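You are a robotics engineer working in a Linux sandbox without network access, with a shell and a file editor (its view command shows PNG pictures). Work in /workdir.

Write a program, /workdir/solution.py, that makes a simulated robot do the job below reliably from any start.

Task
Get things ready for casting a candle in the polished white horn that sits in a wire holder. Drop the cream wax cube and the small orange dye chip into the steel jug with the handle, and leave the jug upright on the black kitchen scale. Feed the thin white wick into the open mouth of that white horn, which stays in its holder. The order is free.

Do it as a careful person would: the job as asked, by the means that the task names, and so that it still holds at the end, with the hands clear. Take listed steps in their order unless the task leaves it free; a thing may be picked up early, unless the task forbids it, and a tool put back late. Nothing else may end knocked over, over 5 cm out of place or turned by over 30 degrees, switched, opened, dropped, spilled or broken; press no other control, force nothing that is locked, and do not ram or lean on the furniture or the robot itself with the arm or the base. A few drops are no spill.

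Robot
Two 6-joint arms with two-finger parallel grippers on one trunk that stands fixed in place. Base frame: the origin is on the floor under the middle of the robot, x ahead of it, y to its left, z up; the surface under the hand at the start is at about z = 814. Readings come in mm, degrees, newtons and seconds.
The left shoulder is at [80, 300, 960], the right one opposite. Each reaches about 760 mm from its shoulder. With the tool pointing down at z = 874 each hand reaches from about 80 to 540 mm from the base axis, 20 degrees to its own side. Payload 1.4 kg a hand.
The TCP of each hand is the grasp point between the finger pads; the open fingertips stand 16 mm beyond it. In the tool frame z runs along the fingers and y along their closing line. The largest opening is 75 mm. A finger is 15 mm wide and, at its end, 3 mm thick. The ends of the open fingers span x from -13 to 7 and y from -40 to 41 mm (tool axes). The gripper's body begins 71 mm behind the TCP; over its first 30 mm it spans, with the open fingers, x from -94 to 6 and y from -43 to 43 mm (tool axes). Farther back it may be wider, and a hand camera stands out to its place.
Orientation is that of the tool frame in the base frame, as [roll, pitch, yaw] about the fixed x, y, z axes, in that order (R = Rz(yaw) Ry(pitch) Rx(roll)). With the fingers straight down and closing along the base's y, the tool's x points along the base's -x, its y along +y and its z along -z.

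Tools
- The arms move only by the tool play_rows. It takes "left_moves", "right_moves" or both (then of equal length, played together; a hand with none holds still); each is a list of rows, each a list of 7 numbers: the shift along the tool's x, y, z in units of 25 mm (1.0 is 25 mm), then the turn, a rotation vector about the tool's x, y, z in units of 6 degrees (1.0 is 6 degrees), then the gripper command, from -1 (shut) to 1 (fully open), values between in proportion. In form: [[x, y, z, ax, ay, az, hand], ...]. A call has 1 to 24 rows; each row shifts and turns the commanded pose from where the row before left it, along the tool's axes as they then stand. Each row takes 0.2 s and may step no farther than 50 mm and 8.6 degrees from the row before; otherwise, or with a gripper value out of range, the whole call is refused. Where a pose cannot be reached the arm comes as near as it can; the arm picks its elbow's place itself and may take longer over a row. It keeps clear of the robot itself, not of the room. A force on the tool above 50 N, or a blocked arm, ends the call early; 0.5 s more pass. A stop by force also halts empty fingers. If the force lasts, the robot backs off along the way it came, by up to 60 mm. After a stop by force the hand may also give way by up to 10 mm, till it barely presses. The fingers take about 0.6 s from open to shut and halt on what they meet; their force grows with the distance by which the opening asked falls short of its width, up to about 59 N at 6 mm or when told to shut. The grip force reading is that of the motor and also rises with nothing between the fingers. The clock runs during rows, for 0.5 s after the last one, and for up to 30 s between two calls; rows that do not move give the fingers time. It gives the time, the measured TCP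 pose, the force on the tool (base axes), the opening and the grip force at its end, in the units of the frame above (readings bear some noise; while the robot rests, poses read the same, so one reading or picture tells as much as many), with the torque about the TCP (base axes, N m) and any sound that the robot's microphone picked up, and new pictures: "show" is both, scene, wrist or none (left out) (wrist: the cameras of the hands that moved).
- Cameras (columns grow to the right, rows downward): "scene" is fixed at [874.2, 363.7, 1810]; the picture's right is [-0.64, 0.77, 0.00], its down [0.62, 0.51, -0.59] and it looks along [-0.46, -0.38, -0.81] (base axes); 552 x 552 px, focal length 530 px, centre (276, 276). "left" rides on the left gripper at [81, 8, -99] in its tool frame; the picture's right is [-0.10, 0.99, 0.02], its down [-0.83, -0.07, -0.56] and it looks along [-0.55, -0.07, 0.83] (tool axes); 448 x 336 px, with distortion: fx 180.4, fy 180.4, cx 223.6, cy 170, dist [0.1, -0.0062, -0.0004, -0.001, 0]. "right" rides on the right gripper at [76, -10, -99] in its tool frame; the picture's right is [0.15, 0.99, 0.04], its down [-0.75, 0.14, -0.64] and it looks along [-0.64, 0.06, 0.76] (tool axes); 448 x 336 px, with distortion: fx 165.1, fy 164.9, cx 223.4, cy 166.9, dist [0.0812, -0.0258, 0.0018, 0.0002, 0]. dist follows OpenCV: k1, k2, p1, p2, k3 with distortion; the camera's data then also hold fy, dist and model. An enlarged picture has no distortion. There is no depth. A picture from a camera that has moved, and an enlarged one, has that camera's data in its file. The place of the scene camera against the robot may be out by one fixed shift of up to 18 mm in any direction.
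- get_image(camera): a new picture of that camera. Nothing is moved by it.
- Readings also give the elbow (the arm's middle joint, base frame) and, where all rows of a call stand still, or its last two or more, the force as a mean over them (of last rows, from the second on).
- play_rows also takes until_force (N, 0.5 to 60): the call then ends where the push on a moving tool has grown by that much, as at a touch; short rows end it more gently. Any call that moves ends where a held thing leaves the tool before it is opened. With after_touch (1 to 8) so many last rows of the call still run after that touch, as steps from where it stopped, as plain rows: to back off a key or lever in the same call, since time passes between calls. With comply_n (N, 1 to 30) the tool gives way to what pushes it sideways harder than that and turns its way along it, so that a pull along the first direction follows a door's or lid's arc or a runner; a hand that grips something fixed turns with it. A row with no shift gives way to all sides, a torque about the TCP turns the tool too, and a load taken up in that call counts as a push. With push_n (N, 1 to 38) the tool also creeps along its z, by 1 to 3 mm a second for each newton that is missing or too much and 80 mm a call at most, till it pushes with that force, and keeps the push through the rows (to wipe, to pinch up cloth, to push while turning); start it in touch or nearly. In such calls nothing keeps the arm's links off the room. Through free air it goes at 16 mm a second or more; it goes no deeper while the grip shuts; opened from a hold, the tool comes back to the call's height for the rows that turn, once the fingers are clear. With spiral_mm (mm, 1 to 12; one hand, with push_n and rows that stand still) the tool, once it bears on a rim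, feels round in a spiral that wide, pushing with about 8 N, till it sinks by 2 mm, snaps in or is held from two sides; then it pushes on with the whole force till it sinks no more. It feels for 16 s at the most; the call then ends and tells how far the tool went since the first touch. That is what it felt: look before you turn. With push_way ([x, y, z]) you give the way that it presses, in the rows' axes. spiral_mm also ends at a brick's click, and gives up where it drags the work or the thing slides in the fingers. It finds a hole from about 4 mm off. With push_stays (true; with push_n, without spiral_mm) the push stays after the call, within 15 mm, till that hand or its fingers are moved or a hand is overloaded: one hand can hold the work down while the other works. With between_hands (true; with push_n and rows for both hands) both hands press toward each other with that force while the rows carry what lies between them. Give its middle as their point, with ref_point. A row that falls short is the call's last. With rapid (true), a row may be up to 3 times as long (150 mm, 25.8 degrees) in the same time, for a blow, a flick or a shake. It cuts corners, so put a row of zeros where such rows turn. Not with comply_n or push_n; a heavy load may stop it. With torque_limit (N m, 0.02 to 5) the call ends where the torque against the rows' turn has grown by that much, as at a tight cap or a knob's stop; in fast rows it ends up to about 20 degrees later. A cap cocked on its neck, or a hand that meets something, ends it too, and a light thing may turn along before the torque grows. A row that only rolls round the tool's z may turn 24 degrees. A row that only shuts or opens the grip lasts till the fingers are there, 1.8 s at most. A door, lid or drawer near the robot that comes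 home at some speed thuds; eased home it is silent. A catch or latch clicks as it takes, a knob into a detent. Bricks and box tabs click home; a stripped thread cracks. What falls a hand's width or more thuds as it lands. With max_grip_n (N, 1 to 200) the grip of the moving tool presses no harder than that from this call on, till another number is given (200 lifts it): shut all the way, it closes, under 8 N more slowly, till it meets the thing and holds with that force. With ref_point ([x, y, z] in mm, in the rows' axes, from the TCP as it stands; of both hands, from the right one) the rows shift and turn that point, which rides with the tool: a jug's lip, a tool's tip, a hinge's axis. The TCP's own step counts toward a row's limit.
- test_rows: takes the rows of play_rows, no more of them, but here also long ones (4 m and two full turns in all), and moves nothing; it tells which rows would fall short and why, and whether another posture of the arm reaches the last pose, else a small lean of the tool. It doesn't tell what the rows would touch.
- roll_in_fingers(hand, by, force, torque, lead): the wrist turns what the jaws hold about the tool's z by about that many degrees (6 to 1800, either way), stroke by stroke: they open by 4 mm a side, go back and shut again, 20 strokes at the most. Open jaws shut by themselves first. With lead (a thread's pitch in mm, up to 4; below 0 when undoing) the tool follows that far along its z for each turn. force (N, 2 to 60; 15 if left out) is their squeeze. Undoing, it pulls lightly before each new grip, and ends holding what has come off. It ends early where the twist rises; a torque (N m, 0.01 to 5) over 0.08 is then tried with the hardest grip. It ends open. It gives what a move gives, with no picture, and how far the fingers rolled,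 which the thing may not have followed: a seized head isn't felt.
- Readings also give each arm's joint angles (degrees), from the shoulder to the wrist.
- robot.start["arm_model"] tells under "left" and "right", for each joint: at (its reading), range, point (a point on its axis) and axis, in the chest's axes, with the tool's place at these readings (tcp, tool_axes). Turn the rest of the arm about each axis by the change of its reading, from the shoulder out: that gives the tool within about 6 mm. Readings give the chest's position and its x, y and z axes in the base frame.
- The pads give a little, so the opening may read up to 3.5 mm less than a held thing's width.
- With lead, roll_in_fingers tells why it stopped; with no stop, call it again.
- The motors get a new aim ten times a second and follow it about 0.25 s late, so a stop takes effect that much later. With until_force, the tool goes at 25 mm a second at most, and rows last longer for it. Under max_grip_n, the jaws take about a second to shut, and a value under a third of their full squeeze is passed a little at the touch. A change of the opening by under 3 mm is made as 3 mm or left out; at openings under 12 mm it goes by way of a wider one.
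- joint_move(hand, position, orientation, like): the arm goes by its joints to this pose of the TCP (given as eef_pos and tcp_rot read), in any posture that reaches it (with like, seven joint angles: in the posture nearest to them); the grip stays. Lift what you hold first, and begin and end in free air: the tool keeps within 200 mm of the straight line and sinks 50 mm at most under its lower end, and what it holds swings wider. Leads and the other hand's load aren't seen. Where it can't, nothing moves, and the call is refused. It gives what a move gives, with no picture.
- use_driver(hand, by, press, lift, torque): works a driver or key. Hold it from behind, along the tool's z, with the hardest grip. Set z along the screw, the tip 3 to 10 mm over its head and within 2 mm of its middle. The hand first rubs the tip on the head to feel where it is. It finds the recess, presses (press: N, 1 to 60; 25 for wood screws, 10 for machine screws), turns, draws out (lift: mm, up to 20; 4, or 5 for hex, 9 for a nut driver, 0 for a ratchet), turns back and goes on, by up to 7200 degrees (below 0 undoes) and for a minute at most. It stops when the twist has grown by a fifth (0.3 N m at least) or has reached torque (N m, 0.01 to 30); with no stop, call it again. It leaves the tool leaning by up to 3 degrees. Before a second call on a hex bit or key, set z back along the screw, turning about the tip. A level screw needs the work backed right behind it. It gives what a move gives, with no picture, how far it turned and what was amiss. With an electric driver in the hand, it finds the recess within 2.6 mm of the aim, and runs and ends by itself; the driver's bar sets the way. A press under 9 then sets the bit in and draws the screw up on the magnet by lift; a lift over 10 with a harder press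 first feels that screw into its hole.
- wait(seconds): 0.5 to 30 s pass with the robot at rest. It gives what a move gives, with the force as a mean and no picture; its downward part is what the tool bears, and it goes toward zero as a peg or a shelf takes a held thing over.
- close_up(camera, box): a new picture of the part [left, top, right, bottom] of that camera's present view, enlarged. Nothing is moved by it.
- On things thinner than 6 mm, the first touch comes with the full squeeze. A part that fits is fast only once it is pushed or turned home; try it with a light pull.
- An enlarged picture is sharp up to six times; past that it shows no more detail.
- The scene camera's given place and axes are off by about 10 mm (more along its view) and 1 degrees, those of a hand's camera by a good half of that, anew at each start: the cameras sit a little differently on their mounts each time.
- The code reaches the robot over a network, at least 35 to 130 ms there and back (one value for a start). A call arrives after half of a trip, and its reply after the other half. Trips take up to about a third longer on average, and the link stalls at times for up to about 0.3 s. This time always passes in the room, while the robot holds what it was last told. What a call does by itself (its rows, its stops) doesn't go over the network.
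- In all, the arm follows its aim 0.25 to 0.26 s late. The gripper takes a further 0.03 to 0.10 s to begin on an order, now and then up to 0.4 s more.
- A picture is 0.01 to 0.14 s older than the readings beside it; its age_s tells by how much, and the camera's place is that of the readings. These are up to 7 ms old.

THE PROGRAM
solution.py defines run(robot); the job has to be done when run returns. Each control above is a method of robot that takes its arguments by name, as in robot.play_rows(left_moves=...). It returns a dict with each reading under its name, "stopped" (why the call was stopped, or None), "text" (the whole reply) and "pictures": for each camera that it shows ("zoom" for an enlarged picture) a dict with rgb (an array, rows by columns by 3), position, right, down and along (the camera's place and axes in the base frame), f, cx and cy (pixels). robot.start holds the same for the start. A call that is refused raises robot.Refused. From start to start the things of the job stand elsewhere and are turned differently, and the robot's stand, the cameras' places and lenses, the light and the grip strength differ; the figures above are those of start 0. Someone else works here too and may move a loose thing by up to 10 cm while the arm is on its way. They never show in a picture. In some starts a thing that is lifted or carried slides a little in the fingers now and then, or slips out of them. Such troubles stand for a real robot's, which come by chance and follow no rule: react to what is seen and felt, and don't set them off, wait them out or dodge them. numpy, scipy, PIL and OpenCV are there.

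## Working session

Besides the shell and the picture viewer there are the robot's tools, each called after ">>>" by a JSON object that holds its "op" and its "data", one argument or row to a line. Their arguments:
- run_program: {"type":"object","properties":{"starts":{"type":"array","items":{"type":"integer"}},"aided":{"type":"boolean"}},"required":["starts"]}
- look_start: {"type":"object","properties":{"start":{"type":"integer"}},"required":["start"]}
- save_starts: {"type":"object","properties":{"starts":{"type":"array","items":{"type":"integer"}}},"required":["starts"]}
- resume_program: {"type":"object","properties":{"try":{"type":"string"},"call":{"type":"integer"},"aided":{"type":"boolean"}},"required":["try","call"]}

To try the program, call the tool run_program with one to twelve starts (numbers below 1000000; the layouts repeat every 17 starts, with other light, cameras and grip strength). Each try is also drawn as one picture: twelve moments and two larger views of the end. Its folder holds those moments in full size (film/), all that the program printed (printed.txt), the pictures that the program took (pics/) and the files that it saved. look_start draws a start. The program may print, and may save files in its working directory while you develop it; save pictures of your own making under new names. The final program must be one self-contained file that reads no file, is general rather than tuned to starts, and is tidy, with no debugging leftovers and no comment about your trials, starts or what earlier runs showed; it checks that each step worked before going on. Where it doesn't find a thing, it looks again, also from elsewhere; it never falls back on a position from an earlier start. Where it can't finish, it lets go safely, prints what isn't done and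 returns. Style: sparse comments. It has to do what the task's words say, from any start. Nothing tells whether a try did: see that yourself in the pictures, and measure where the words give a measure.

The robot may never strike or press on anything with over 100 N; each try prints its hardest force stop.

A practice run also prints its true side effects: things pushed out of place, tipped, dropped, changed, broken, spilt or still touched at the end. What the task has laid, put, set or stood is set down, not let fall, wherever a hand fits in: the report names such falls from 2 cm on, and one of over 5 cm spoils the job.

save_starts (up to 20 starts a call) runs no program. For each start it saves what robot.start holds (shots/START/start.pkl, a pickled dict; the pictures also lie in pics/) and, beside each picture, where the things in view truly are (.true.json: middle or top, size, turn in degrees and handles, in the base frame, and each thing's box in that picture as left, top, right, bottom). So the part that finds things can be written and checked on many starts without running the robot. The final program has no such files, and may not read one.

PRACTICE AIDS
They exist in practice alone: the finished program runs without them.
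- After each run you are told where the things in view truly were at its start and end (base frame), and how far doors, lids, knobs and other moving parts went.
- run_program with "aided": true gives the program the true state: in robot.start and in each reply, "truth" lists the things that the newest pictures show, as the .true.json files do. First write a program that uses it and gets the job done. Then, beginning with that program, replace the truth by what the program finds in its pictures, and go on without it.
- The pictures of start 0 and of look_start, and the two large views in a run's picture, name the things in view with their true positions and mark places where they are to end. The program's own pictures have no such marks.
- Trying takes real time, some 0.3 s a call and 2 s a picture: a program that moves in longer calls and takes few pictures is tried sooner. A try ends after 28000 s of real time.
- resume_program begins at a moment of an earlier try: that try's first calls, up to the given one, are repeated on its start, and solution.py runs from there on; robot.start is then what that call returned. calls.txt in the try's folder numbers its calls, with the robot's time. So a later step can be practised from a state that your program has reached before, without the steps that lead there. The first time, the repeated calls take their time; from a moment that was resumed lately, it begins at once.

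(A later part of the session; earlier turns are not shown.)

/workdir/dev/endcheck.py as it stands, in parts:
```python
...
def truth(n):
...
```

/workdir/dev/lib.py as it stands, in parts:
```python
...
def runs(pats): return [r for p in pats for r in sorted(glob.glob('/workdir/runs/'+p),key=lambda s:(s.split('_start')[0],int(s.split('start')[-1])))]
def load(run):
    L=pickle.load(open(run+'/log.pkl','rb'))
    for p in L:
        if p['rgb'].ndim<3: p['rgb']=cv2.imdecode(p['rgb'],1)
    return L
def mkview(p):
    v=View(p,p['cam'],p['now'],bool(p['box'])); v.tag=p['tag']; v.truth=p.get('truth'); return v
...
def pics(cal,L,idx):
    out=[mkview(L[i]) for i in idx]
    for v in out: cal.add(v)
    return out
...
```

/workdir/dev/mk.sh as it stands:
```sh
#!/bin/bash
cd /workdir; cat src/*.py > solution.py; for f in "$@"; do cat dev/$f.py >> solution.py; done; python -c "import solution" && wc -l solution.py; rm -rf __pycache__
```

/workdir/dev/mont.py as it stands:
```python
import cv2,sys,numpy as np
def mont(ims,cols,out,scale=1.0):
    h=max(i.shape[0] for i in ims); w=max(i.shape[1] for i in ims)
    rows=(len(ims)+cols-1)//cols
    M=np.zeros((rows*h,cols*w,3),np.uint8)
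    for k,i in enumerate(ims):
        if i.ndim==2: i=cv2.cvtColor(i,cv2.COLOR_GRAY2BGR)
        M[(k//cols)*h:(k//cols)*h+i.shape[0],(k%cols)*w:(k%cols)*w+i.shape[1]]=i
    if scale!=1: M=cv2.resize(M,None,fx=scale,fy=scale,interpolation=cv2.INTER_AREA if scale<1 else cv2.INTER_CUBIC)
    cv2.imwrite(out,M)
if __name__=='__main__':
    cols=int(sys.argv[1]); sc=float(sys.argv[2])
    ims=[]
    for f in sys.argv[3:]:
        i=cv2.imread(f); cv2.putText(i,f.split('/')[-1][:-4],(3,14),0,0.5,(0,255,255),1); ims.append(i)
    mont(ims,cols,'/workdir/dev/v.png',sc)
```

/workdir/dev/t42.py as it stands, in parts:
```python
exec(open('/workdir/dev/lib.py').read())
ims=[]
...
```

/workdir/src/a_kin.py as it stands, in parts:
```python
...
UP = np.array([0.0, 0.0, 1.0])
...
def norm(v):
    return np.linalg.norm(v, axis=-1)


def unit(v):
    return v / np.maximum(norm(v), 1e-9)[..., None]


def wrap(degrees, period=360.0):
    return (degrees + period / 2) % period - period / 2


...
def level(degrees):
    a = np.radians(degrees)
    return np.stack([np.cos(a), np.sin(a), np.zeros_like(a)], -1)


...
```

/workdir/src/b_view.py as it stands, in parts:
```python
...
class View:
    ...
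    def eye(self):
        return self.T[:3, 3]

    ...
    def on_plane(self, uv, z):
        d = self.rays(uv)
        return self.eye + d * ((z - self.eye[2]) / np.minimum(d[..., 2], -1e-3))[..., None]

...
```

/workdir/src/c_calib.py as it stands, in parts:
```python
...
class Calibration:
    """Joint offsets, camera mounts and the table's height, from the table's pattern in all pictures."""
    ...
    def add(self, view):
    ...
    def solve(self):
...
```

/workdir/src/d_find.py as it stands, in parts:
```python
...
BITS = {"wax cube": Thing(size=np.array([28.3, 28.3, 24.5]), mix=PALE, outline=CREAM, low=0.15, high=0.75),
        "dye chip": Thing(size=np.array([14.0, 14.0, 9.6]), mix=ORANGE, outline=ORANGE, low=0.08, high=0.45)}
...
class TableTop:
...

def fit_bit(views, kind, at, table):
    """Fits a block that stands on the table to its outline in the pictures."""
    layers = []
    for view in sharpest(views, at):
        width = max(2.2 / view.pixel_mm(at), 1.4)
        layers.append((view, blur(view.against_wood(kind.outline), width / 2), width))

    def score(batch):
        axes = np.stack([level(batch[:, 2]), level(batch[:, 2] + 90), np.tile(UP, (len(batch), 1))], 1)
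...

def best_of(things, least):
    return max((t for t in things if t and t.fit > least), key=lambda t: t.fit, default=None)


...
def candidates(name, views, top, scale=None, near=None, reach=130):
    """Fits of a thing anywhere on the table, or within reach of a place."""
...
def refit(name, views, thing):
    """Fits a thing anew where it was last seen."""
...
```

```bash
cd /workdir && rm -rf /tmp/src_bak_044 && cp -r src /tmp/src_bak_044 && bash dev/mk.sh tail; cat dev/lib.py | head -60
```

```text
2075 solution.py
import os
os.environ['OPENBLAS_NUM_THREADS']='1'
import glob,pickle,sys,time,itertools
for _f in sorted(glob.glob('/workdir/src/*.py')): exec(compile(open(_f).read(),_f,'exec'))
sys.path.insert(0,'/workdir/dev')
from mont import mont
import copyreg; copyreg.pickle(WeakKeyDictionary,lambda w:(WeakKeyDictionary,(),None,None,iter(list(w.items()))))
cv2.setNumThreads(1)
np.set_printoptions(precision=1,suppress=True,linewidth=220)
def runs(pats): return [r for p in pats for r in sorted(glob.glob('/workdir/runs/'+p),key=lambda s:(s.split('_start')[0],int(s.split('start')[-1])))]
def load(run):
    L=pickle.load(open(run+'/log.pkl','rb'))
    for p in L:
        if p['rgb'].ndim<3: p['rgb']=cv2.imdecode(p['rgb'],1)
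    return L
def mkview(p):
    v=View(p,p['cam'],p['now'],bool(p['box'])); v.tag=p['tag']; v.truth=p.get('truth'); return v
def bgr(v): return v.rgb[...,::-1].copy()
def dots(im,uv,c=(0,255,0),r=1):
    for u in np.reshape(uv,(-1,2)): cv2.circle(im,tuple(np.clip(u*8,-9e4,9e4).round().astype(int)),int(r*8),c,-1,cv2.LINE_AA,3)
def upright(v,im): return cv2.resize(im,(336,336),interpolation=cv2.INTER_AREA) if v.camera=='scene' else im[::-1,::-1].copy()
def true_jug(T):
    J=T['big wax jug']; c=np.array(J['centre'])-level(J['yaw'])*(J['size'][0]-J['size'][1])/2; c[2]=J['foot_top_z'][1]
    return c,J['yaw'],J['size'][2]
def true_mouth(T):
    H=T['polished horn']; m=np.array(H['centre'])+level(H['yaw'])*(-H['size'][0]/2+H['size'][1]/2); m[2]=H['foot_top_z'][1]
    return m,H['yaw']
def later(cal,L,rx,reg=True):
    import re; out=[]
    for p in L[25:]:
        if re.fullmatch(rx,p['tag']):
            v=mkview(p); cal.add(v); out.append(v)
            if reg and v.camera!='scene' and v.stance.sheet is None: cal.register(v)
    return out
def survey_of(run):
    """cal + survey views for both kinds of log"""
    if not os.path.exists(run+'/cal.pkl'):
        L=load(run); st=dict(L[0]['now'],pictures={p['cam']:p for p in L[:3]}); cal=Calibration(st)
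        n=next(i for i,p in enumerate(L) if i>3 and p['cam']=='scene' and bool(p['box'])==(os.path.basename(run)<'014'))+1
        V=[mkview(p) for p in L[3:n]]
        for v in V: cal.add(v)
        cal.solve(); pickle.dump((cal,[None]*3+V),open(run+'/cal.pkl','wb'))
    cal,V=pickle.load(open(run+'/cal.pkl','rb'))
    return cal,V[3:],V[-1].truth
def pics(cal,L,idx):
    out=[mkview(L[i]) for i in idx]
    for v in out: cal.add(v)
    return out
def crop(v,im,P,mm,n=160):
    uv=v.project(P); r=mm/v.pixel_mm(P); s=n/(2*r)*(1 if v.camera=='scene' else -1)
    return cv2.warpAffine(im,np.array([[s,0,n/2-s*uv[0]],[0,s,n/2-s*uv[1]]]),(n,n),flags=cv2.INTER_CUBIC)
```

>>> {"op": "run_program", "data": {
  "starts": [6801,6803],
  "aided": true
}}

```text
start 6801: the program ran to its end; ended at 324 s after 266 calls; force stops 0; side effects: none; picture: runs/045_start6801/film.png
truly, at the start (base frame, mm): wax cube middle [475.0, -39.0, 847.0], turned -13.0 degrees; big wax jug middle [395.0, 144.0, 898.0], turned 136.0 degrees; dye chip middle [514.0, 41.0, 839.0], turned -120.0 degrees; kitchen scale pan top [402.0, -294.0, 852.0], turned -105.0 degrees; tabbed wick middle [541.0, -162.0, 887.0], turned -101.0 degrees; polished horn middle [746.0, -120.0, 975.0], turned -16.0 degrees; kitchen scale middle [385.0, -289.0, 843.0], turned -105.0 degrees; slotted wick bar middle [554.0, -252.0, 837.0], turned 87.0 degrees; slotted wick bar middle [535.0, -404.0, 837.0], turned -67.0 degrees; funnel middle [485.0, 339.0, 895.0], turned -89.0 degrees; lighter button middle [594.0, -294.0, 858.0], slid to -0.0 (shut 0.0, open 6.0); lighter safety slide middle [597.0, -267.0, 856.0], slid to -0.0 (shut 0.0, open 6.0); long lighter middle [592.0, -309.0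, 844.0], turned -96.0 degrees; candle snuffer middle [643.0, -352.0, 852.0], turned -96.0 degrees; dye tray middle [565.0, 205.0, 838.0], turned -85.0 degrees; linseed oil bottle middle [439.0, -577.0, 906.0], turned 146.0 degrees
truly, at the end (base frame, mm): big wax jug middle [423.0, -278.0, 916.0], turned 28.0 degrees; kitchen scale pan top [402.0, -294.0, 852.0], turned -105.0 degrees; polished horn middle [746.0, -120.0, 975.0], turned -16.0 degrees; kitchen scale tare button middle [291.0, -320.0, 853.0], slid to -0.0 (shut 0.0, open 2.0); funnel middle [485.0, 339.0, 895.0], turned -89.0 degrees; kitchen scale middle [385.0, -289.0, 843.0], turned -105.0 degrees; oil bottle cap middle [439.0, -577.0, 974.0], turned 146.0 degrees; linseed oil bottle middle [439.0, -577.0, 906.0], turned 146.0 degrees; slotted wick bar middle [535.0, -404.0, 837.0], turned -67.0 degrees; slotted wick bar middle [554.0, -252.0, 837.0], turned 87.0 degrees; lighter button middle [594.0, -294.0, 858.0], slid to -0.0 (shut 0.0, open 6.0); lighter safety slide middle [597.0, -267.0, 856.0], slid to -0.0 (shut 0.0, open 6.0); dye tray middle [565.0, 205.0, 838.0], turned -85.0 degrees; long lighter middle [592.0, -309.0, 844.0], turned -96.0 degrees; cow horn middle [255.0, -671.0, 852.0], turned -110.0 degrees; candle snuffer middle [643.0, -352.0, 852.0], turned -96.0 degrees
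truly, parts that move: lighter button slides from 0 (shut) to 6 (open) mm: -0 at the start, -0 to -0 on the way, -0 at the end; lighter safety slide slides from 0 (shut) to 6 (open) mm: -0 at the start, -0 to -0 on the way, -0 at the end; kitchen scale tare button slides from 0 (shut) to 2 (open) mm: -0 at the start, -0 to -0 on the way, -0 at the end
Looking again: stopped in row 6 (right hand): the held thing left the tool; the commanded pose is now the measured one
Looking again: stopped in row 2 (right hand): the held thing left the tool; the commanded pose is now the measured one
Done.

start 6803: the program ran to its end; ended at 297 s after 245 calls; force stops 0; side effects: none; picture: runs/045_start6803/film.png
truly, at the start (base frame, mm): wax cube middle [456.0, 29.0, 822.0], turned 132.0 degrees; big wax jug middle [485.0, 202.0, 872.0], turned 120.0 degrees; dye chip middle [417.0, -78.0, 814.0], turned -69.0 degrees; kitchen scale pan top [441.0, -218.0, 826.0], turned -113.0 degrees; tabbed wick middle [583.0, -91.0, 860.0], turned -112.0 degrees; polished horn middle [780.0, -58.0, 946.0], turned -20.0 degrees; kitchen scale middle [425.0, -211.0, 818.0], turned -113.0 degrees; kitchen scale tare button middle [330.0, -227.0, 827.0], slid to -0.0 (shut 0.0, open 2.0); slotted wick bar middle [562.0, -315.0, 812.0], turned -116.0 degrees; funnel middle [484.0, -492.0, 869.0], turned 111.0 degrees; lighter button middle [626.0, -271.0, 832.0], slid to -0.0 (shut 0.0, open 6.0); slotted wick bar middle [591.0, -189.0, 812.0], turned -94.0 degrees; dye tray middle [611.0, 232.0, 813.0], turned -62.0 degrees; lighter safety slide middle [629.0, -245.0, 831.0], slid to -0.0 (shut 0.0, open 6.0); long lighter middle [624.0, -286.0, 819.0],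 turned -96.0 degrees; candle snuffer middle [710.0, -270.0, 827.0], turned -91.0 degrees
truly, at the end (base frame, mm): big wax jug middle [457.0, -199.0, 889.0], turned 53.0 degrees; dye chip middle [454.0, -216.0, 860.0], turned -167.0 degrees; kitchen scale pan top [441.0, -218.0, 826.0], turned -113.0 degrees; tabbed wick middle [692.0, -27.0, 992.0], turned -107.0 degrees; polished horn middle [780.0, -58.0, 946.0], turned -20.0 degrees; kitchen scale tare button middle [330.0, -227.0, 827.0], slid to -0.0 (shut 0.0, open 2.0); funnel middle [484.0, -492.0, 869.0], turned 111.0 degrees; kitchen scale middle [425.0, -211.0, 818.0], turned -113.0 degrees; slotted wick bar middle [562.0, -315.0, 812.0], turned -116.0 degrees; lighter button middle [626.0, -271.0, 832.0], slid to -0.0 (shut 0.0, open 6.0); dye tray middle [611.0, 232.0, 813.0], turned -62.0 degrees; lighter safety slide middle [629.0, -245.0, 831.0], slid to -0.0 (shut 0.0, open 6.0); slotted wick bar middle [591.0, -189.0, 812.0], turned -94.0 degrees; long lighter middle [624.0, -286.0, 819.0], turned -96.0 degrees; stirring stick middle [609.0, 551.0, 812.0], turned -118.0 degrees
truly, parts that move: kitchen scale tare button slides from 0 (shut) to 2 (open) mm: -0 at the start, -0 to -0 on the way, -0 at the end; lighter button slides from 0 (shut) to 6 (open) mm: -0 at the start, -0 to -0 on the way, -0 at the end; lighter safety slide slides from 0 (shut) to 6 (open) mm: -0 at the start, -0 to -0 on the way, -0 at the end
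Looking again: stopped in row 8 (right hand): the held thing left the tool; the commanded pose is now the measured one
Done.
```

```bash
cd /workdir && bash dev/mk.sh; for r in 045_start6801 045_start6803; do echo == $r; grep -n "dye chip\|!!\|==\|jaws" runs/$r/log.txt | grep -v choose | cut -c1-170 ; done
```

```text
1983 solution.py
== 045_start6801
1:   3.3  == survey call 1 pic 3
8:  21.3  cands dye chip 28 [514.   40.  839.2] fit 0.69 err [ 0.  -1.   0.2] dyaw 30 size [14.  14.   9.6]
12:  21.3  == wick call 34 pic 31
26:  50.9   jaws 0 -> 1.3 26.0 call 47
41:  69.2   jaws 16 -> 16.2 0.1 call 59
54:  71.0  == wax cube call 62 pic 42
69:  88.2   jaws 0 -> 28.7 19.5 call 73
79: 100.4     !! call 82 ['heard: thud']
80: 101.6   jaws 40 -> 39.8 0.0 call 82
88: 103.6  == jug call 85 pic 51
90: 111.1    jaws 75 -> 74.8 0.0 call 87
111: 126.5   jaws 0 -> 5.5 51.3 call 103
115: 129.7    !! call 106 ['stopped in row 6 (right hand): the held thing left the tool; the commanded pose is now the measured one']
116: 132.1  == back call 106 pic 60
118: 134.3   jaws 30 -> 30.0 0.0 call 108
123: 146.3    jaws 75 -> 74.8 0.0 call 113
124: 146.3  == survey call 113 pic 60
128: 164.8  cands dye chip 28 [516.2  40.  838.8] fit 0.67 err [ 2.2 -1.  -0.2] dyaw 8 size [12.1 12.3  8.9]
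134: 164.8  == jug call 146 pic 88
151: 193.0   jaws 0 -> 5.2 51.2 call 163
166: 214.3   jaws 30 -> 30.1 0.0 call 176
169: 220.4    jaws 75 -> 74.6 0.0 call 179
174: 220.4  == dye chip call 182 pic 103
178: 227.9   refit dye chip slr pic 106 [516.2  40.  839.2] fit 0.60 err [ 2.2 -1.   0.2] dyaw 30 size [14.  14.   9.6]
184: 234.6   refit dye chip slr pic 109 [515.7  42.3 838.5] fit 0.79 err [ 1.7  1.3 -0.5] dyaw 1 size [12.6 11.8  8.2]
188: 237.5     !! call 195 ['stopped in row 2 (right hand): the held thing left the tool; the commanded pose is now the measured one']
189: 239.8  == back call 195 pic 109
191: 242.0   jaws 38 -> 37.7 0.1 call 197
196: 253.8    jaws 75 -> 74.8 0.1 call 202
197: 253.8  == survey call 202 pic 109
201: 270.9  cands dye chip 28 [533.1  40.  838.9] fit 0.67 err [ 2.1 -0.  -0.1] dyaw -0 size [12.1 12.   9. ]
203: 270.9  == dye chip call 235 pic 137
207: 287.6   refit dye chip slr pic 140 [533.1  40.  839.2] fit 0.70 err [ 2.1 -0.   0.2] dyaw -2 size [14.  14.   9.6]
214: 292.4   refit dye chip slr pic 143 [531.  39. 839.] fit 0.64 err [ 0. -1.  0.] dyaw -14 size [11.5 12.4  9.3]
218: 297.8   jaws 0 -> 13.7 18.8 call 249
226: 311.9   jaws 25 -> 24.6 0.2 call 258
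227: 313.9   cands dye chip sl [ 413.4 -409.9  838.9] fit 0.01 err [  46.4 -112.9  -25.1] dyaw -33 size [12.5 14.1  9. ] | [ 357.6 -364.6  856.1] fit 0.01 err [ -9.4 -67.
228: 313.9   refit dye chip 28 pic 148 [ 413.5 -410.6  839.1] fit 0.00 err [  46.5 -113.6  -24.9] dyaw -25 size [13.9 13.9  9.4]
229: 313.9   refit dye chip 28 pic 148 [ 350.6 -371.8  856.1] fit 0.00 err [-16.4 -74.8  -7.9] dyaw -41 size [13.8 13.6  9.5]
230: 313.9   refit dye chip 28 pic 148 [ 454.3 -313.1  856.1] fit 0.00 err [ 87.3 -16.1  -7.9] dyaw -28 size [13.6 13.9  9.5]
231: 313.9   refit dye chip 28 pic 148 [ 532.1 -287.3  838.8] fit 0.00 err [165.1   9.7 -25.2] dyaw 31 size [13.4 13.9  8.7]
232: 313.9  == back call 261 pic 148
238: 324.2    jaws 75 -> 74.6 0.0 call 266
== 045_start6803
1:   3.2  == survey call 1 pic 3
8:  20.2  cands dye chip 28 [416.4 -76.9 815.4] fit 0.60 err [-0.6  1.1  1.4] dyaw -3 size [12.5 12.4  8.7]
12:  20.2  == wick call 34 pic 31
23:  48.9   jaws 0 -> 1.3 27.5 call 45
39:  67.2   jaws 16 -> 16.3 0.0 call 58
47:  69.0  == wax cube call 61 pic 42
60:  85.8   jaws 0 -> 28.1 16.0 call 74
69: 100.5     !! call 83 ['heard: thud']
70: 101.7   jaws 39 -> 38.9 0.1 call 83
84: 103.6  == jug call 87 pic 54
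85: 110.9    jaws 75 -> 74.8 0.1 call 89
110: 127.1   jaws 0 -> 5.2 54.6 call 105
122: 144.5   jaws 30 -> 30.1 0.1 call 115
125: 152.6    jaws 75 -> 74.5 0.0 call 118
134: 152.6  == jug call 121 pic 66
154: 167.1   jaws 0 -> 5.8 54.2 call 136
159: 171.3    !! call 140 ['stopped in row 8 (right hand): the held thing left the tool; the commanded pose is now the measured one']
160: 173.9  == back call 140 pic 75
162: 176.2   jaws 30 -> 30.0 0.0 call 142
167: 186.9    jaws 75 -> 74.2 0.1 call 147
168: 186.9  == survey call 147 pic 75
172: 204.4  cands dye chip 28 [398.6 -72.7 815.3] fit 0.59 err [-0.4  0.3  1.3] dyaw 6 size [12.1 12.8  8.5] | [ 546.9 -204.2  832.6] fit 0.00 err [ 147.9 -131.2   18.6] 
173: 204.4  refit dye chip 28 pic 103 [ 547.1 -204.2  832.7] fit 0.00 err [ 148.1 -131.2   18.7] dyaw -6 size [13.5 14.1  9.3]
179: 204.4  == jug call 180 pic 103
197: 230.8   jaws 0 -> 5.5 54.4 call 197
209: 248.7   jaws 30 -> 30.4 0.1 call 210
212: 255.3    jaws 75 -> 74.8 0.0 call 213
217: 255.3  == dye chip call 216 pic 118
221: 260.3   refit dye chip slr pic 121 [396.8 -69.  815.5] fit 0.47 err [-2.2  4.   1.5] dyaw 8 size [12.5 11.3  8.9]
227: 264.3   refit dye chip slr pic 124 [396.8 -69.  815.9] fit 0.71 err [-2.2  4.   1.9] dyaw 16 size [14.  14.   9.6]
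230: 268.9   jaws 0 -> 13.7 16.5 call 227
239: 284.2   jaws 24 -> 24.3 0.0 call 236
240: 286.2   cands dye chip slr [ 352.2 -187.2  832.7] fit 0.01 err [-101.8   28.8  -27.3] dyaw -24 size [13.7 13.9  9.2] | [ 327.8 -162.7  816. ] fit 0.01 err [-126.2   
241: 286.2   refit dye chip 28 pic 130 [ 360.7 -192.9  832.8] fit 0.00 err [-93.3  23.1 -27.2] dyaw 24 size [13.7 13.7  9.4]
242: 286.2   refit dye chip 28 pic 130 [ 322.8 -166.6  816.2] fit 0.00 err [-131.2   49.4  -43.8] dyaw -29 size [14.9 14.9 10.2]
243: 286.2   refit dye chip 28 pic 130 [ 544.8 -167.6  833.2] fit 0.00 err [ 90.8  48.4 -26.8] dyaw 4 size [14.3 14.1 10.3]
244: 286.2   refit dye chip 28 pic 130 [ 437.  -335.1  815.6] fit 0.00 err [ -17.  -119.1  -44.4] dyaw -15 size [13.6 13.8  9.2]
245: 286.2  == back call 240 pic 130
251: 297.2    jaws 75 -> 75.0 0.1 call 245
```

```bash
cd /workdir && sed -n 1,66p src/d_find.py; sed -n 100,133p src/d_find.py; sed -n 383,406p src/d_find.py; ls runs/*/log.pkl | sed 's/_start.*//' | sort | uniq -c | tr '\n' ' '; ls runs/*/cal.pkl | wc -l; nproc; cat dev/par.sh
```

```text
# ---------------------------------------------------------------- finding things

PALE, ORANGE, WARM, CREAM = (0.1, 0.5, 0.4), (1.0, -0.7, -0.3), (1.3, 0.2, -0.5), (-1.0, 2.0, 0.0)
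BITS = {"wax cube": Thing(size=np.array([28.3, 28.3, 24.5]), mix=PALE, outline=CREAM, low=0.15, high=0.75),
        "dye chip": Thing(size=np.array([14.0, 14.0, 9.6]), mix=ORANGE, outline=ORANGE, low=0.08, high=0.45)}
WICK_LENGTH, JUG_HEIGHT, JUG_RIM, HORN_HEIGHT, HORN_LIP = 102.0, 125.0, 39.0, 228.0, 25.0
SCALE_SIZE = np.array([208.0, 160.0, 17.0])
JUG_HANDLE = np.array([[42, 0, -24], [60, 0, -20], [80, 0, -28], [87, 0, -47], [78, 0, -72], [50, 0, -88]], float)


def sharpest(views, point):
    """The sharpest picture of a point from each stance."""
    return list({v.stance: v for v in sorted(views, key=lambda v: v.f) if v.sees(point).mean() > 0.5}.values())


def plane_layers(views, image_of, grid, z, slope=0.2):
    """For each stance, its images as they would lie on the plane at z, and where that is seen."""
    layers = {}
    for view in sorted(views, key=lambda v: v.f):
        layer, seen = grid.lay(view, image_of(view), z, slope)
        under, before = layers.get(view.stance, (0, False))
        layers[view.stance] = np.where(seen if layer.ndim == 2 else seen[..., None], layer, under), seen | before
    return layers


def overlay(images, grid, z, slope=0.2):
    total, count = np.zeros((2,) + grid.shape, np.float32)
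    for layer, seen in plane_layers(images, images.get, grid, z, slope).values():
        total += layer
        count += seen
    return total / np.maximum(count, 1), count


def peaks(score, apart, most):
    top = (score == cv2.dilate(score, np.ones((2 * int(apart) + 1,) * 2))) & (score > max(0.35 * score.max(), 1e-4))
    return np.argwhere(top)[np.argsort(-score[top])][:most]


def climb(score, x, steps, rounds=9, tries=120):
    """Local search for the best x; score takes a batch."""
    dice = np.random.default_rng(0)
    x, steps = np.array(x, float), np.array(steps, float)
    mean = x
    for _ in range(rounds):
        batch = np.vstack([x, mean, mean + dice.normal(size=(tries, len(x))) * steps])
        values = score(batch)
        elite = batch[np.argsort(-values)[:tries // 10]]
        x, mean, steps = elite[0], elite[:tries // 20].mean(0), 0.3 * steps + 0.65 * elite.std(0)
    return x, float(values.max())


def cross_section(view, image, points, along, width):
    """The image left of, on and right of curves through points, and where that is in sight."""
    uv = view.project(points)
    side = across(view.project(points + along) - uv) * width
    return (*sample(image, np.stack([uv + side, uv, uv - side])), sample(view.free, uv, cv2.INTER_NEAREST) > 0)


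def thin_bright(view, mix, mm):
    size = view.pixel_mm(view.on_plane(view.c, 900.0)) if view.camera == "scene" else 400.0 / view.f
    image = blur(view.against_wood(mix), 0.6)
    return np.tanh(cv2.morphologyEx(image, cv2.MORPH_TOPHAT, disc(max(mm / size, 2))) ** 2 / 0.04)




class TableTop:
    def __init__(self, views, z):
        self.z, self.grid = z, Grid((160, -1100), (1300, 1100), 4.0)
        share, count = overlay({v: v.wood.astype(np.float32) for v in views}, self.grid, z)
        wood = cv2.morphologyEx(((share > 0.7) & (count > 1)).astype(np.uint8), cv2.MORPH_OPEN, disc(4))
        if not wood.any():
            raise Trouble("the table is not in sight")
        labels, _ = ndimage.label(cv2.dilate(wood, disc(8)))
        areas = np.bincount(labels[wood > 0])
        main = wood * (areas[labels] > 0.15 * areas.max())
        self.corners = self.grid.place(cv2.convexHull(cv2.findNonZero(main))[:, 0], z)[:, :2]

    def depth(self, points):
        """How far inside the table's edge the points are."""
        inward = across(self.corners - np.roll(self.corners, -1, 0))
        xy = np.asarray(points)[..., :2]
        return reduce(np.minimum, (xy @ way - corner @ way for corner, way in zip(self.corners, inward)))


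def bit_likeness(view, kind):
    return np.clip((view.against_wood(kind.mix) - kind.low) / (kind.high - kind.low), 0, 1)


def stands_out(view, kind, bit):
    """Whether a block's top has the right colour, and what lies round it has not."""
    face = bit.at + lattice(span(0.3, 0.3), span(0.3, 0.3), [0.5]) * bit.size @ turn(2, bit.yaw).T
    ring = bit.at + (norm(bit.size) / 2 + 5) * level(np.arange(0.0, 360, 10)) @ view.T[:3, :3].T
    on, around = (sample(bit_likeness(view, kind), view.project(points)) for points in (face, ring))
    alike = ((around > 0.55 * on.mean()) & view.sees(ring)).mean()
    return min(on.mean() / 0.6, 1.0) * np.clip(1.2 - 2.5 * alike, 0.4, 1)




def candidates(name, views, top, scale=None, near=None, reach=130):
    """Fits of a thing anywhere on the table, or within reach of a place."""
    step = 4.0 if name == "scale" else 2.0
    if near is None:
        grid = Grid(WORK_LOW, WORK_HIGH, step)
        allowed = top.depth(grid.xy) > 0
    else:
        grid = Grid(near - reach - 38 * step, near + reach + 38 * step, step)
        allowed = (top.depth(grid.xy) > 0) & (norm(grid.xy - near[:2]) < reach)
    if name in BITS:
        found = find_bit(views, BITS[name], grid, allowed, top.z)
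        if scale:
            allowed &= box_distance(grid.points(scale.at[2]), scale.at, scale.yaw, SCALE_SIZE) < 0
            found += find_bit(views, BITS[name], grid, allowed, scale.at[2], on_wood=False)
        return found
    finder = {"wick": find_standing_wick, "jug": find_jug, "horn": find_mouth, "scale": find_scale}[name]
    found = finder(views, grid, allowed, top.z)
    if name == "jug" and scale:
        found += [fit_jug(views, jug.at, leaning=True) for jug in found if 40 < norm((jug.at - scale.at)[:2]) < 190]
    return found


      3 runs/003       2 runs/004      12 runs/005       4 runs/007      12 runs/008       8 runs/011       6 runs/012      12 runs/013       6 runs/014       7 runs/018       5 runs/019       4 runs/020       8 runs/021       3 runs/026       6 runs/029       2 runs/045 41
2
#!/bin/bash
# usage: [R=008] par.sh script [args] : runs on the sets of one batch in two halves
R=${R:-008}
python "$@" "${R}_start*[02468]" > /tmp/a.txt 2>&1 &
python "$@" "${R}_start*[13579]" > /tmp/b.txt 2>&1
wait; cat /tmp/a.txt /tmp/b.txt
```

```bash
cd /workdir && grep -n "np.sign" src/*.py; python - <<'E'
exec(open('/workdir/dev/lib.py').read())
for yaw in (0,10,23.7,60):
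    axes=np.stack([level(np.array([yaw],float)),level(np.array([yaw+90.])),UP[None]*1.],1)
    outward=np.cross(unit(np.array([[-.4,-.3,-.8]]))[:,None],axes)
    print(yaw,np.diag(np.sign(outward@axes.swapaxes(1,2))[0]))
E
```

```text
src/d_find.py:148:            middles = np.sign(outward @ axes.swapaxes(1, 2)) @ half
src/g_plan.py:59:        low = FINGER_BALLS + np.outer(np.sign(FINGER_BALLS[:, 1]), [0, opening / 2, 0, 0])
0 [0. 0. 0.]
10 [-1. -1.  0.]
23.7 [ 1. -1.  0.]
60 [-1.  1.  0.]
```

```bash
cd /workdir && grep -n "LEAST_FIT =" -A1 src/*.py; python - <<'E'
import sys; sys.path.insert(0,'/workdir/dev'); from ed import *
ed('src/d_find.py',"middles = np.sign(outward @ axes.swapaxes(1, 2)) @ half","middles = (np.sign(outward @ axes.swapaxes(1, 2)) * (1 - np.eye(3))) @ half")
E
cat > dev/t44.py <<'E'
exec(open('/workdir/dev/lib.py').read())
import re
new_fit=fit_bit
src=open('/tmp/src_bak_044/d_find.py').read(); exec(src[src.index('def fit_bit'):src.index('def best_of')]); old_fit=fit_bit
out=[]
for run in runs(sys.argv[2:]):
    if not os.path.exists(run+'/log.pkl'): continue
    try:
        L=load(run)
        if not L[30].get('truth'): continue
        st=dict(L[0]['now'],pictures={p['cam']:p for p in L[:3]}); cal=Calibration(st)
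        V=[mkview(p) for p in L[3:31]]
        for v in V: cal.add(v)
        cal.solve(); T=V[-1].truth; top=TableTop(V,cal.table)
    except Exception as e: print(run,'skip',repr(e)[:80]); continue
    sets=[]
    for m in re.finditer(r'refit (wax cube|dye chip) ([slr]+) pic (\d+)',open(run+'/log.txt').read()):
        n=int(m[3]); sets.append((m[1],pics(cal,L,range(n-len(m[2]),n)),n))
    for name in BITS:
        for tag,f in (('old',old_fit),('new',new_fit)):
            fit_bit=f
            c=np.array(T[name]['centre']); F=candidates(name,V,top)
            good=best_of([t for t in F if norm(t.at-c)<15],-1); bad=max([t.fit for t in F if norm(t.at-c)>=15] or [0])
            out.append((run,name,tag,'survey',0,good.fit if good else 0,bad,*((good.at-c) if good else [0,0,0]),wrap(good.yaw-T[name]['yaw'],90) if good else 0,*(np.sort(good.size)-np.sort(T[name]['size']) if good else [0,0,0])))
            for nm,W,n in sets:
                if nm!=name or not good: continue
                t=W[-1].truth[name]; c2=np.array(t['centre'])
                r=f(W,BITS[name],c2+good.at-c,cal.table)
                out.append((run,name,tag,'close',n,r.fit,0,*(r.at-c2),wrap(r.yaw-t['yaw'],90),*(np.sort(r.size)-np.sort(t['size']))))
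pickle.dump(out,open(sys.argv[1],'wb'))
E
(time python dev/t44.py /tmp/o1.pkl '014_*' '018_*' '019_*' '045_*') > /tmp/a.txt 2>&1 &
python dev/t44.py /tmp/o2.pkl '020_*' '021_*' '026_*' '029_*' > /tmp/b.txt 2>&1; wait; cat /tmp/a.txt /tmp/b.txt
cat > dev/t45.py <<'E'
import pickle,numpy as np
np.set_printoptions(precision=2,suppress=True,linewidth=200)
O=pickle.load(open('/tmp/o1.pkl','rb'))+pickle.load(open('/tmp/o2.pkl','rb'))
for name in ('wax cube','dye chip'):
  for kind in ('survey','close'):
    for tag in ('old','new'):
        A=np.array([o[5:] for o in O if o[1:4]==(name,tag,kind)],float)
        e=np.hypot(A[:,2],A[:,3])
        print(name,kind,tag,len(A),'fit min/10/med',np.percentile(A[:,0],[0,10,50]),'false top',np.sort(A[:,1])[-3:],'xy med/90/max',np.percentile(e,[50,90,100]),'yaw',np.percentile(abs(A[:,5]),[50,90,100]),'size',A[:,6:].mean(0),A[:,6:].std(0))
E
python dev/t45.py
```

```text
src/d_find.py:382:LEAST_FIT = {"wax cube": 0.33, "dye chip": 0.33, "wick": 0.56, "jug": 0.32, "horn": 0.24, "scale": 0.28}
src/d_find.py-383-

real	2m11.705s
user	2m10.500s
sys	0m0.694s
wax cube survey old 27 fit min/10/med [0.51 0.52 0.56] false top [0.26 0.26 0.26] xy med/90/max [1.53 2.74 2.87] yaw [ 1.52  5.   13.  ] size [-0.39 -1.8  -1.31] [0.59 0.79 0.54]
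wax cube survey new 27 fit min/10/med [0.69 0.71 0.74] false top [0.33 0.34 0.34] xy med/90/max [1.35 2.56 2.88] yaw [0.78 2.18 2.29] size [-0.02 -2.02 -1.59] [0.32 0.36 0.45]
wax cube close old 38 fit min/10/med [0.1  0.34 0.52] false top [0. 0. 0.] xy med/90/max [1.65 3.67 7.94] yaw [ 3.94 12.   35.19] size [-0.37 -1.91 -1.04] [0.83 1.02 0.89]
wax cube close new 38 fit min/10/med [0.13 0.38 0.71] false top [0. 0. 0.] xy med/90/max [1.73 4.24 6.9 ] yaw [ 1.66  8.88 31.1 ] size [-0.28 -2.27 -1.14] [1.09 0.74 0.87]
dye chip survey old 27 fit min/10/med [0.44 0.48 0.58] false top [0.16 0.16 0.21] xy med/90/max [1.19 2.24 3.14] yaw [ 8.5 25.  38. ] size [-0.31 -1.11 -0.94] [0.54 1.13 1.  ]
dye chip survey new 27 fit min/10/med [0.53 0.56 0.69] false top [0.17 0.17 0.2 ] xy med/90/max [1.17 2.78 2.99] yaw [2.64 3.88 5.57] size [-0.31 -1.02 -0.78] [0.47 0.38 0.48]
dye chip close old 32 fit min/10/med [0.45 0.56 0.66] false top [0. 0. 0.] xy med/90/max [2.27 4.19 7.  ] yaw [ 4.79 17.21 32.  ] size [-0.33 -1.75 -1.29] [0.73 1.1  0.81]
dye chip close new 32 fit min/10/med [0.52 0.65 0.73] false top [0. 0. 0.] xy med/90/max [2.41 4.17 7.11] yaw [2.49 7.31 8.75] size [-0.31 -1.42 -0.99] [0.75 0.48 0.42]
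```

```bash
cd /workdir && python - <<'E'
import pickle,numpy as np
np.set_printoptions(precision=2,suppress=True,linewidth=200)
O=pickle.load(open('/tmp/o1.pkl','rb'))+pickle.load(open('/tmp/o2.pkl','rb'))
D={}
for o in O: D.setdefault((o[0][14:],o[1],o[3],o[4]),{})[o[2]]=np.array(o[5:11],float)
for k,v in D.items():
    if v['new'][0]<0.6 or v['new'][1]>0.25 or abs(v['new'][5])>9: print(k,v['old'],v['new'])
for name in ('wax cube','dye chip'):
    r=[v['new'][0]/v['old'][0] for k,v in D.items() if k[1]==name]; print(name,np.percentile(r,[0,10,50,90,100]))
    r=[v['new'][1]/v['old'][1] for k,v in D.items() if k[1]==name and v['old'][1]>0.08]; print(' false',len(r),np.percentile(r,[0,10,50,90,100]))
E
grep -h "refit wax cube [slr]* " runs/0{14,18,19,20,21,26,29,45}_*/log.txt | sed 's/.*fit \([0-9.]*\) err.*/\1/' | sort -n | head -12 | tr '\n' ' '
```

```text
('014_start51', 'wax cube', 'survey', 0) [ 0.66  0.26  0.   -2.   -0.87 -5.  ] [ 0.74  0.33 -1.05 -0.44 -0.71  0.06]
('014_start51', 'wax cube', 'close', 188) [ 0.62  0.    0.28 -1.37 -1.62 32.11] [ 0.77  0.   -0.05 -0.96 -1.79 29.09]
('014_start51', 'wax cube', 'close', 191) [ 0.6   0.    0.3  -1.28 -3.   35.19] [ 0.67  0.    0.31 -1.51 -1.71 31.1 ]
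('014_start51', 'dye chip', 'close', 37) [ 0.46  0.    0.41 -1.37 -0.48  4.27] [ 0.52  0.    0.87 -1.32 -0.24  2.22]
('014_start55', 'wax cube', 'close', 154) [  0.31   0.     2.81   0.56   0.47 -12.  ] [ 0.42  0.    1.54 -1.28  1.27  0.25]
('014_start57', 'wax cube', 'survey', 0) [ 0.56  0.19  0.68  0.75 -0.55  0.53] [ 0.77  0.29  0.71  0.55 -0.51 -0.11]
('014_start57', 'wax cube', 'close', 157) [ 0.35  0.    2.75  7.45 -1.49 14.8 ] [ 0.4   0.    3.34  6.04 -1.11 -2.81]
('014_start63', 'wax cube', 'survey', 0) [ 0.58  0.16  1.16 -0.71 -1.6  -1.49] [ 0.77  0.27  1.01 -0.49 -1.55 -0.49]
('014_start67', 'wax cube', 'close', 206) [ 0.36  0.    0.73 -2.3  -4.58 -7.69] [ 0.39  0.    0.61 -1.65 -3.94 -6.74]
('014_start67', 'wax cube', 'close', 209) [ 0.25  0.    4.89 -0.81 -6.2  -7.31] [ 0.13  0.    3.85 -2.   -5.82 -7.23]
('014_start67', 'wax cube', 'close', 212) [ 0.35  0.    0.89 -3.36 -4.88 -5.02] [ 0.38  0.    0.91 -2.37 -4.22 -8.71]
('014_start67', 'wax cube', 'close', 215) [ 0.14  0.    2.68 -0.77 -5.08  4.6 ] [  0.14   0.     4.14  -2.14  -6.95 -11.31]
('014_start67', 'wax cube', 'close', 218) [ 0.38  0.    2.04 -3.58 -3.76 -7.26] [ 0.38  0.    2.46 -3.4  -3.97  6.71]
('014_start67', 'wax cube', 'close', 221) [ 0.1   0.    3.75 -2.3  -5.36  2.49] [ 0.22  0.    4.86 -3.46 -6.27 -9.27]
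('018_start6', 'wax cube', 'survey', 0) [ 0.58  0.19  0.78  0.34 -0.1  -0.65] [0.81 0.29 0.58 0.42 0.39 0.03]
('018_start34', 'wax cube', 'survey', 0) [ 0.63  0.24  2.   -2.    0.37 -5.  ] [ 0.77  0.28 -0.1  -0.14  0.52  0.9 ]
('018_start35', 'dye chip', 'survey', 0) [ 0.51  0.16  1.27  0.66 -0.72  0.15] [ 0.59  0.17  1.04  0.49 -0.4  -0.03]
('018_start47', 'dye chip', 'survey', 0) [ 0.48  0.    2.   -1.    0.56 25.  ] [0.54 0.   2.38 0.19 0.74 2.87]
('018_start51', 'wax cube', 'survey', 0) [ 0.64  0.26  0.   -2.   -1.05 -5.  ] [ 0.73  0.34 -1.51 -0.3  -0.87 -0.5 ]
('019_start35', 'dye chip', 'survey', 0) [ 0.5   0.16  0.24  0.7  -0.57  0.23] [ 0.58  0.16  0.86  0.79 -0.53 -1.25]
('019_start47', 'dye chip', 'survey', 0) [0.44 0.   1.86 0.19 0.23 5.66] [0.53 0.   2.43 0.02 0.8  2.04]
('019_start51', 'wax cube', 'survey', 0) [ 0.65  0.26  0.   -2.   -0.99 -5.  ] [ 0.73  0.34 -1.03 -0.4  -0.82  0.19]
('019_start55', 'wax cube', 'survey', 0) [ 0.55  0.18  2.7  -0.07  0.87 -0.41] [ 0.76  0.25  2.87  0.25  0.77 -0.54]
('045_start6801', 'wax cube', 'survey', 0) [ 0.51  0.24  1.86 -0.69 -0.57  1.23] [ 0.69  0.27  1.93 -0.4   0.03  1.08]
('045_start6803', 'dye chip', 'close', 121) [ 0.45  0.   -2.04  3.45  1.61 -2.26] [ 0.54  0.   -1.8   2.85  1.47 -1.63]
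('020_start35', 'dye chip', 'survey', 0) [ 0.51  0.14  0.88  0.8  -0.35 -1.34] [ 0.6   0.17  0.78  0.85 -0.53 -1.2 ]
('020_start47', 'dye chip', 'survey', 0) [ 0.47  0.    2.   -1.    0.21 25.  ] [0.54 0.   2.51 0.22 0.39 2.11]
('020_start51', 'wax cube', 'survey', 0) [ 0.65  0.26  0.   -2.   -1.08 -5.  ] [ 0.73  0.32 -1.02 -0.29 -0.91  1.23]
('026_start9114', 'wax cube', 'survey', 0) [ 0.53  0.24  0.5  -1.27 -0.98 -2.37] [ 0.7   0.27  0.4  -1.54 -0.52 -1.11]
('026_start9114', 'wax cube', 'close', 45) [  0.45   0.     0.5   -1.27  -0.46 -11.  ] [ 0.57  0.    0.57 -2.   -0.84  0.04]
('026_start96996', 'wax cube', 'survey', 0) [ 0.54  0.19  2.32 -1.29 -0.43  1.5 ] [ 0.72  0.28  2.09 -1.17 -0.14 -0.07]
('026_start96996', 'dye chip', 'survey', 0) [ 0.48  0.    2.    0.    0.37 38.  ] [ 0.57  0.    1.86 -0.06  0.17 -2.84]
('026_start441012', 'wax cube', 'survey', 0) [ 0.51  0.2   2.51 -0.33 -0.38 -3.69] [ 0.71  0.28  2.38 -0.14 -0.25 -1.55]
wax cube [0.53 1.12 1.32 1.4  2.11]
 false 27 [0.92 0.97 1.29 1.53 1.77]
dye chip [0.82 1.09 1.16 1.21 1.3 ]
 false 4 [0.93 0.95 1.03 1.16 1.21]
0.11 0.12 0.21 0.30 0.34 0.35 0.36 0.37 0.42 0.45 0.45 0.46 
```

```bash
cd /workdir && grep -h "refit wax cube [slr]* " runs/014_start{51,55,57,67}/log.txt | cut -c1-140; python - <<'E'
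exec(open('/workdir/dev/lib.py').read())
ims=[]
for r,n in (('51',188),('55',154),('57',157),('67',206),('67',209)):
    L=load('/workdir/runs/014_start'+r)
    for p in L[n-3:n]:
        im=p['rgb'][...,::-1]; ims.append(cv2.resize(im,None,fx=220/im.shape[0],fy=220/im.shape[0],interpolation=cv2.INTER_AREA))
mont([ims[3*j+i] for i in range(3) for j in range(5)],5,'/workdir/dev/v.png')
E
```

```text
 288.3   refit wax cube slr pic 154 [526.6 -94.4 826.4] fit 0.51 err [-1.4 -0.4 -0.6] dyaw -2 size [25.6 26.4 25.1]
 293.5   refit wax cube slr pic 157 [526.6 -94.4 826.1] fit 0.56 err [-1.4 -0.4 -0.9] dyaw -5 size [28.3 28.3 24.5]
 363.4   refit wax cube slr pic 188 [403.6  86.4 826.7] fit 0.55 err [-0.4 -1.6 -2.3] dyaw 32 size [27.5 26.4 25.7]
 367.6   refit wax cube slr pic 191 [403.3  87.4 826.1] fit 0.59 err [-0.7 -0.6 -2.9] dyaw 35 size [27.5 25.5 24.5]
  39.2   refit wax cube slr pic 34 [318.2  60.  804.1] fit 0.49 err [2.2 0.  0.1] dyaw -0 size [26.4 26.6 23.7]
  43.5   refit wax cube slr pic 37 [317.7  58.7 804.9] fit 0.42 err [ 1.7 -1.3  0.9] dyaw -2 size [26.4 26.7 25.3]
 296.8   refit wax cube slr pic 151 [376.8  57.2 804.8] fit 0.45 err [-0.2  0.2  0.8] dyaw -7 size [26.2 27.  25.2]
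 302.9   refit wax cube slr pic 154 [376.8  57.2 804.5] fit 0.30 err [-0.2  0.2  0.5] dyaw -12 size [28.3 28.3 24.5]
  38.2   refit wax cube slr pic 34 [327.7  52.3 830.7] fit 0.59 err [ 0.7  0.3 -1.3] dyaw 3 size [27.4 26.2 24.2]
  42.2   refit wax cube slr pic 37 [327.9  53.1 830.8] fit 0.57 err [ 0.9  1.1 -1.2] dyaw 3 size [27.6 26.8 24.3]
 283.0   refit wax cube slr pic 154 [364.  112.1 831.6] fit 0.50 err [-1.   0.1 -0.4] dyaw -4 size [25.8 26.  26. ]
 287.7   refit wax cube slr pic 157 [364.  112.8 832.3] fit 0.37 err [-1.   0.8  0.3] dyaw -9 size [26.2 26.9 27.4]
  39.8   refit wax cube slr pic 34 [324.5 -82.1 811.8] fit 0.46 err [ 0.5 -1.1 -0.2] dyaw 7 size [25.8 26.1 23.7]
  43.9   refit wax cube slr pic 37 [323.9 -84.1 812.2] fit 0.51 err [-0.1 -3.1  0.2] dyaw 4 size [26.  25.9 24.5]
 344.9   refit wax cube slr pic 206 [505.9 101.7 812.9] fit 0.36 err [-0.1 -1.3 -4.1] dyaw -2 size [27.2 27.1 26. ]
 350.2   refit wax cube slr pic 209 [508.1 102.3 812.3] fit 0.11 err [ 2.1 -0.7 -4.7] dyaw -5 size [24.4 28.1 24.7]
 352.5   refit wax cube slr pic 212 [506.7 100.6 812.3] fit 0.34 err [ 0.7 -2.4 -4.7] dyaw -3 size [26.2 28.3 24.7]
 358.2   refit wax cube slr pic 215 [512.7 103.5 812.5] fit 0.12 err [ 6.7  0.5 -4.5] dyaw -8 size [28.4 29.3 25.2]
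 360.7   refit wax cube slr pic 218 [505.6  99.6 812.5] fit 0.35 err [-0.4 -3.4 -4.5] dyaw -11 size [27.4 27.6 25.2]
 366.7   refit wax cube slr pic 221 [508.5 101.  812.6] fit 0.21 err [ 2.5 -2.  -4.4] dyaw 6 size [26.9 26.7 25.3]
```

View /workdir/dev/v.png

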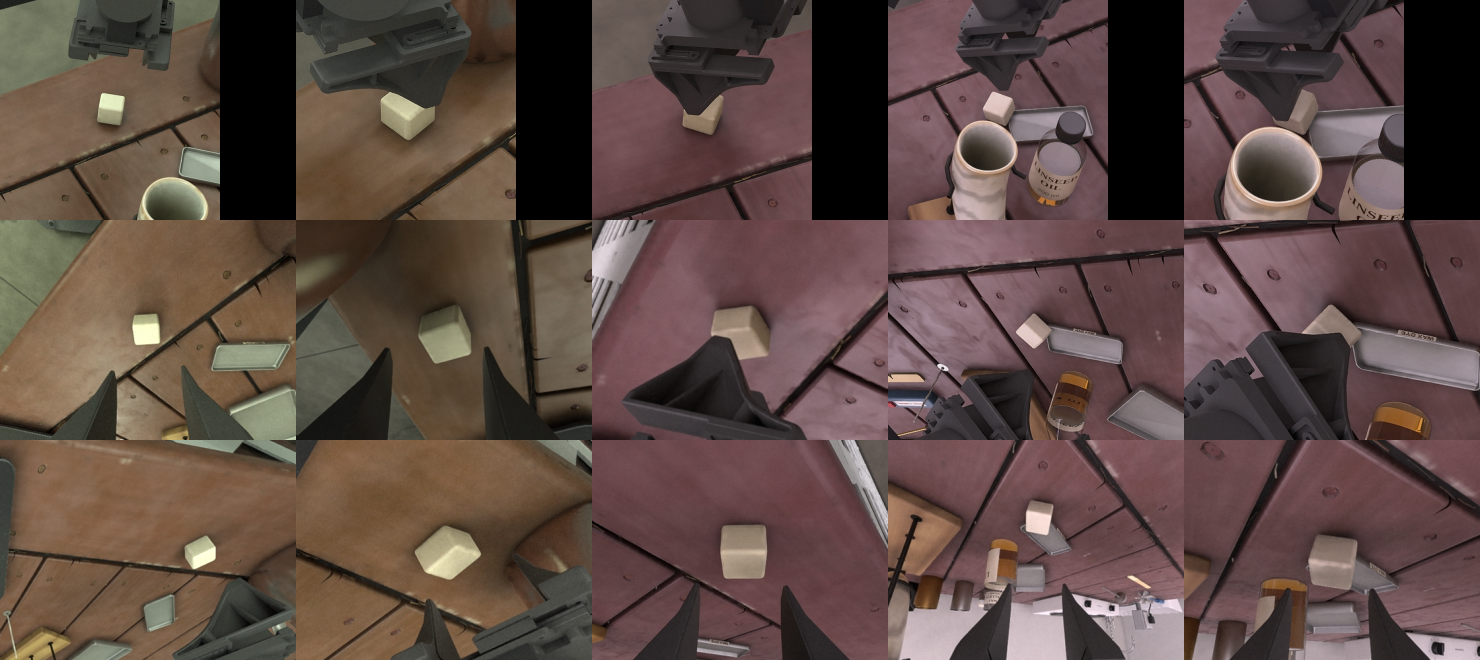

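```bash
cd /workdir && cat > dev/t46.py <<'E'
exec(open('/workdir/dev/lib.py').read())
import re
new_fit=fit_bit
src=open('/tmp/src_bak_044/d_find.py').read(); exec(src[src.index('def fit_bit'):src.index('def best_of')]); old_fit=fit_bit
for run in runs(sys.argv[1:]):
    if not os.path.exists(run+'/log.pkl'): continue
    L=load(run)
    st=dict(L[0]['now'],pictures={p['cam']:p for p in L[:3]}); cal=Calibration(st)
    V=[mkview(p) for p in L[3:31]]
    for v in V: cal.add(v)
    cal.solve(); top=TableTop(V,cal.table); scale=best_of(candidates('scale',V,top),0.2)
    line=run[14:]
    for m in re.finditer(r'cands (wax cube|dye chip) ([slr]+) .*\n.*pic (\d+)',open(run+'/log.txt').read()):
        n=int(m[3]); W=pics(cal,L,range(n-len(m[2]),n)); foot=W[0].on_plane(W[0].c*0+np.array(W[0].rgb.shape[1::-1])/2,top.z)
        line+=' | '+m[1][4:]
        for f in (old_fit,new_fit):
            fit_bit=f
            F=sorted(candidates(m[1],W,top,scale,foot),key=lambda t:-t.fit)[:4]
            K=[t for t in F if t.fit>0.1 and refit(m[1],V,t).fit<0.6*t.fit]
            line+=' %.2f/%.2f'%(max([t.fit for t in F] or [0]),max([t.fit for t in K] or [0]))
    print(line,flush=True)
E
python dev/t46.py '018_*' '019_*' '045_*' '026_*' > /tmp/a.txt 2>&1 &
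python dev/t46.py '020_*' '021_*' '029_*' > /tmp/b.txt 2>&1; wait; cat /tmp/a.txt /tmp/b.txt
```

```text
018_start6
018_start20
018_start34
018_start35
018_start47
018_start51
018_start55
019_start20
019_start35
019_start47
019_start51
019_start55
045_start6801 | cube 0.10/0.10 0.10/0.10 | chip 0.02/0.00 0.02/0.00
045_start6803 | cube 0.09/0.00 0.09/0.00 | chip 0.01/0.00 0.01/0.00
026_start9114 | cube 0.04/0.00 0.03/0.00 | chip 0.00/0.00 0.00/0.00
026_start96996 | cube 0.09/0.00 0.06/0.00 | chip 0.02/0.00 0.02/0.00
026_start441012 | cube 0.20/0.20 0.19/0.19 | chip 0.01/0.00 0.01/0.00
020_start20
020_start35
020_start47
020_start51
021_start75 | cube 0.06/0.00 0.05/0.00 | chip 0.02/0.00 0.02/0.00
021_start77 | chip 0.02/0.00 0.03/0.00 | cube 0.13/0.12 0.10/0.10
021_start78 | chip 0.00/0.00 0.00/0.00 | cube 0.13/0.13 0.15/0.15
021_start80 | cube 0.20/0.20 0.22/0.22 | chip 0.01/0.00 0.01/0.00
021_start81 | cube 0.15/0.15 0.14/0.14 | chip 0.00/0.00 0.00/0.00
021_start83 | cube 0.05/0.00 0.07/0.00 | chip 0.01/0.00 0.01/0.00
021_start84 | cube 0.14/0.14 0.14/0.14 | chip 0.00/0.00 0.00/0.00
021_start88 | chip 0.00/0.00 0.00/0.00 | cube 0.09/0.00 0.06/0.00
029_start1000 | cube 0.06/0.00 0.07/0.00 | chip 0.01/0.00 0.01/0.00
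029_start1001 | cube 0.10/0.00 0.10/0.10 | chip 0.01/0.00 0.01/0.00
029_start1002 | cube 0.12/0.12 0.14/0.14 | chip 0.00/0.00 0.00/0.00
029_start9114 | cube 0.06/0.00 0.03/0.00 | chip 0.00/0.00 0.00/0.00
029_start96996 | cube 0.08/0.00 0.07/0.00 | chip 0.01/0.00 0.01/0.00
029_start441012 | cube 0.19/0.19 0.19/0.19 | chip 0.04/0.00 0.04/0.00
```

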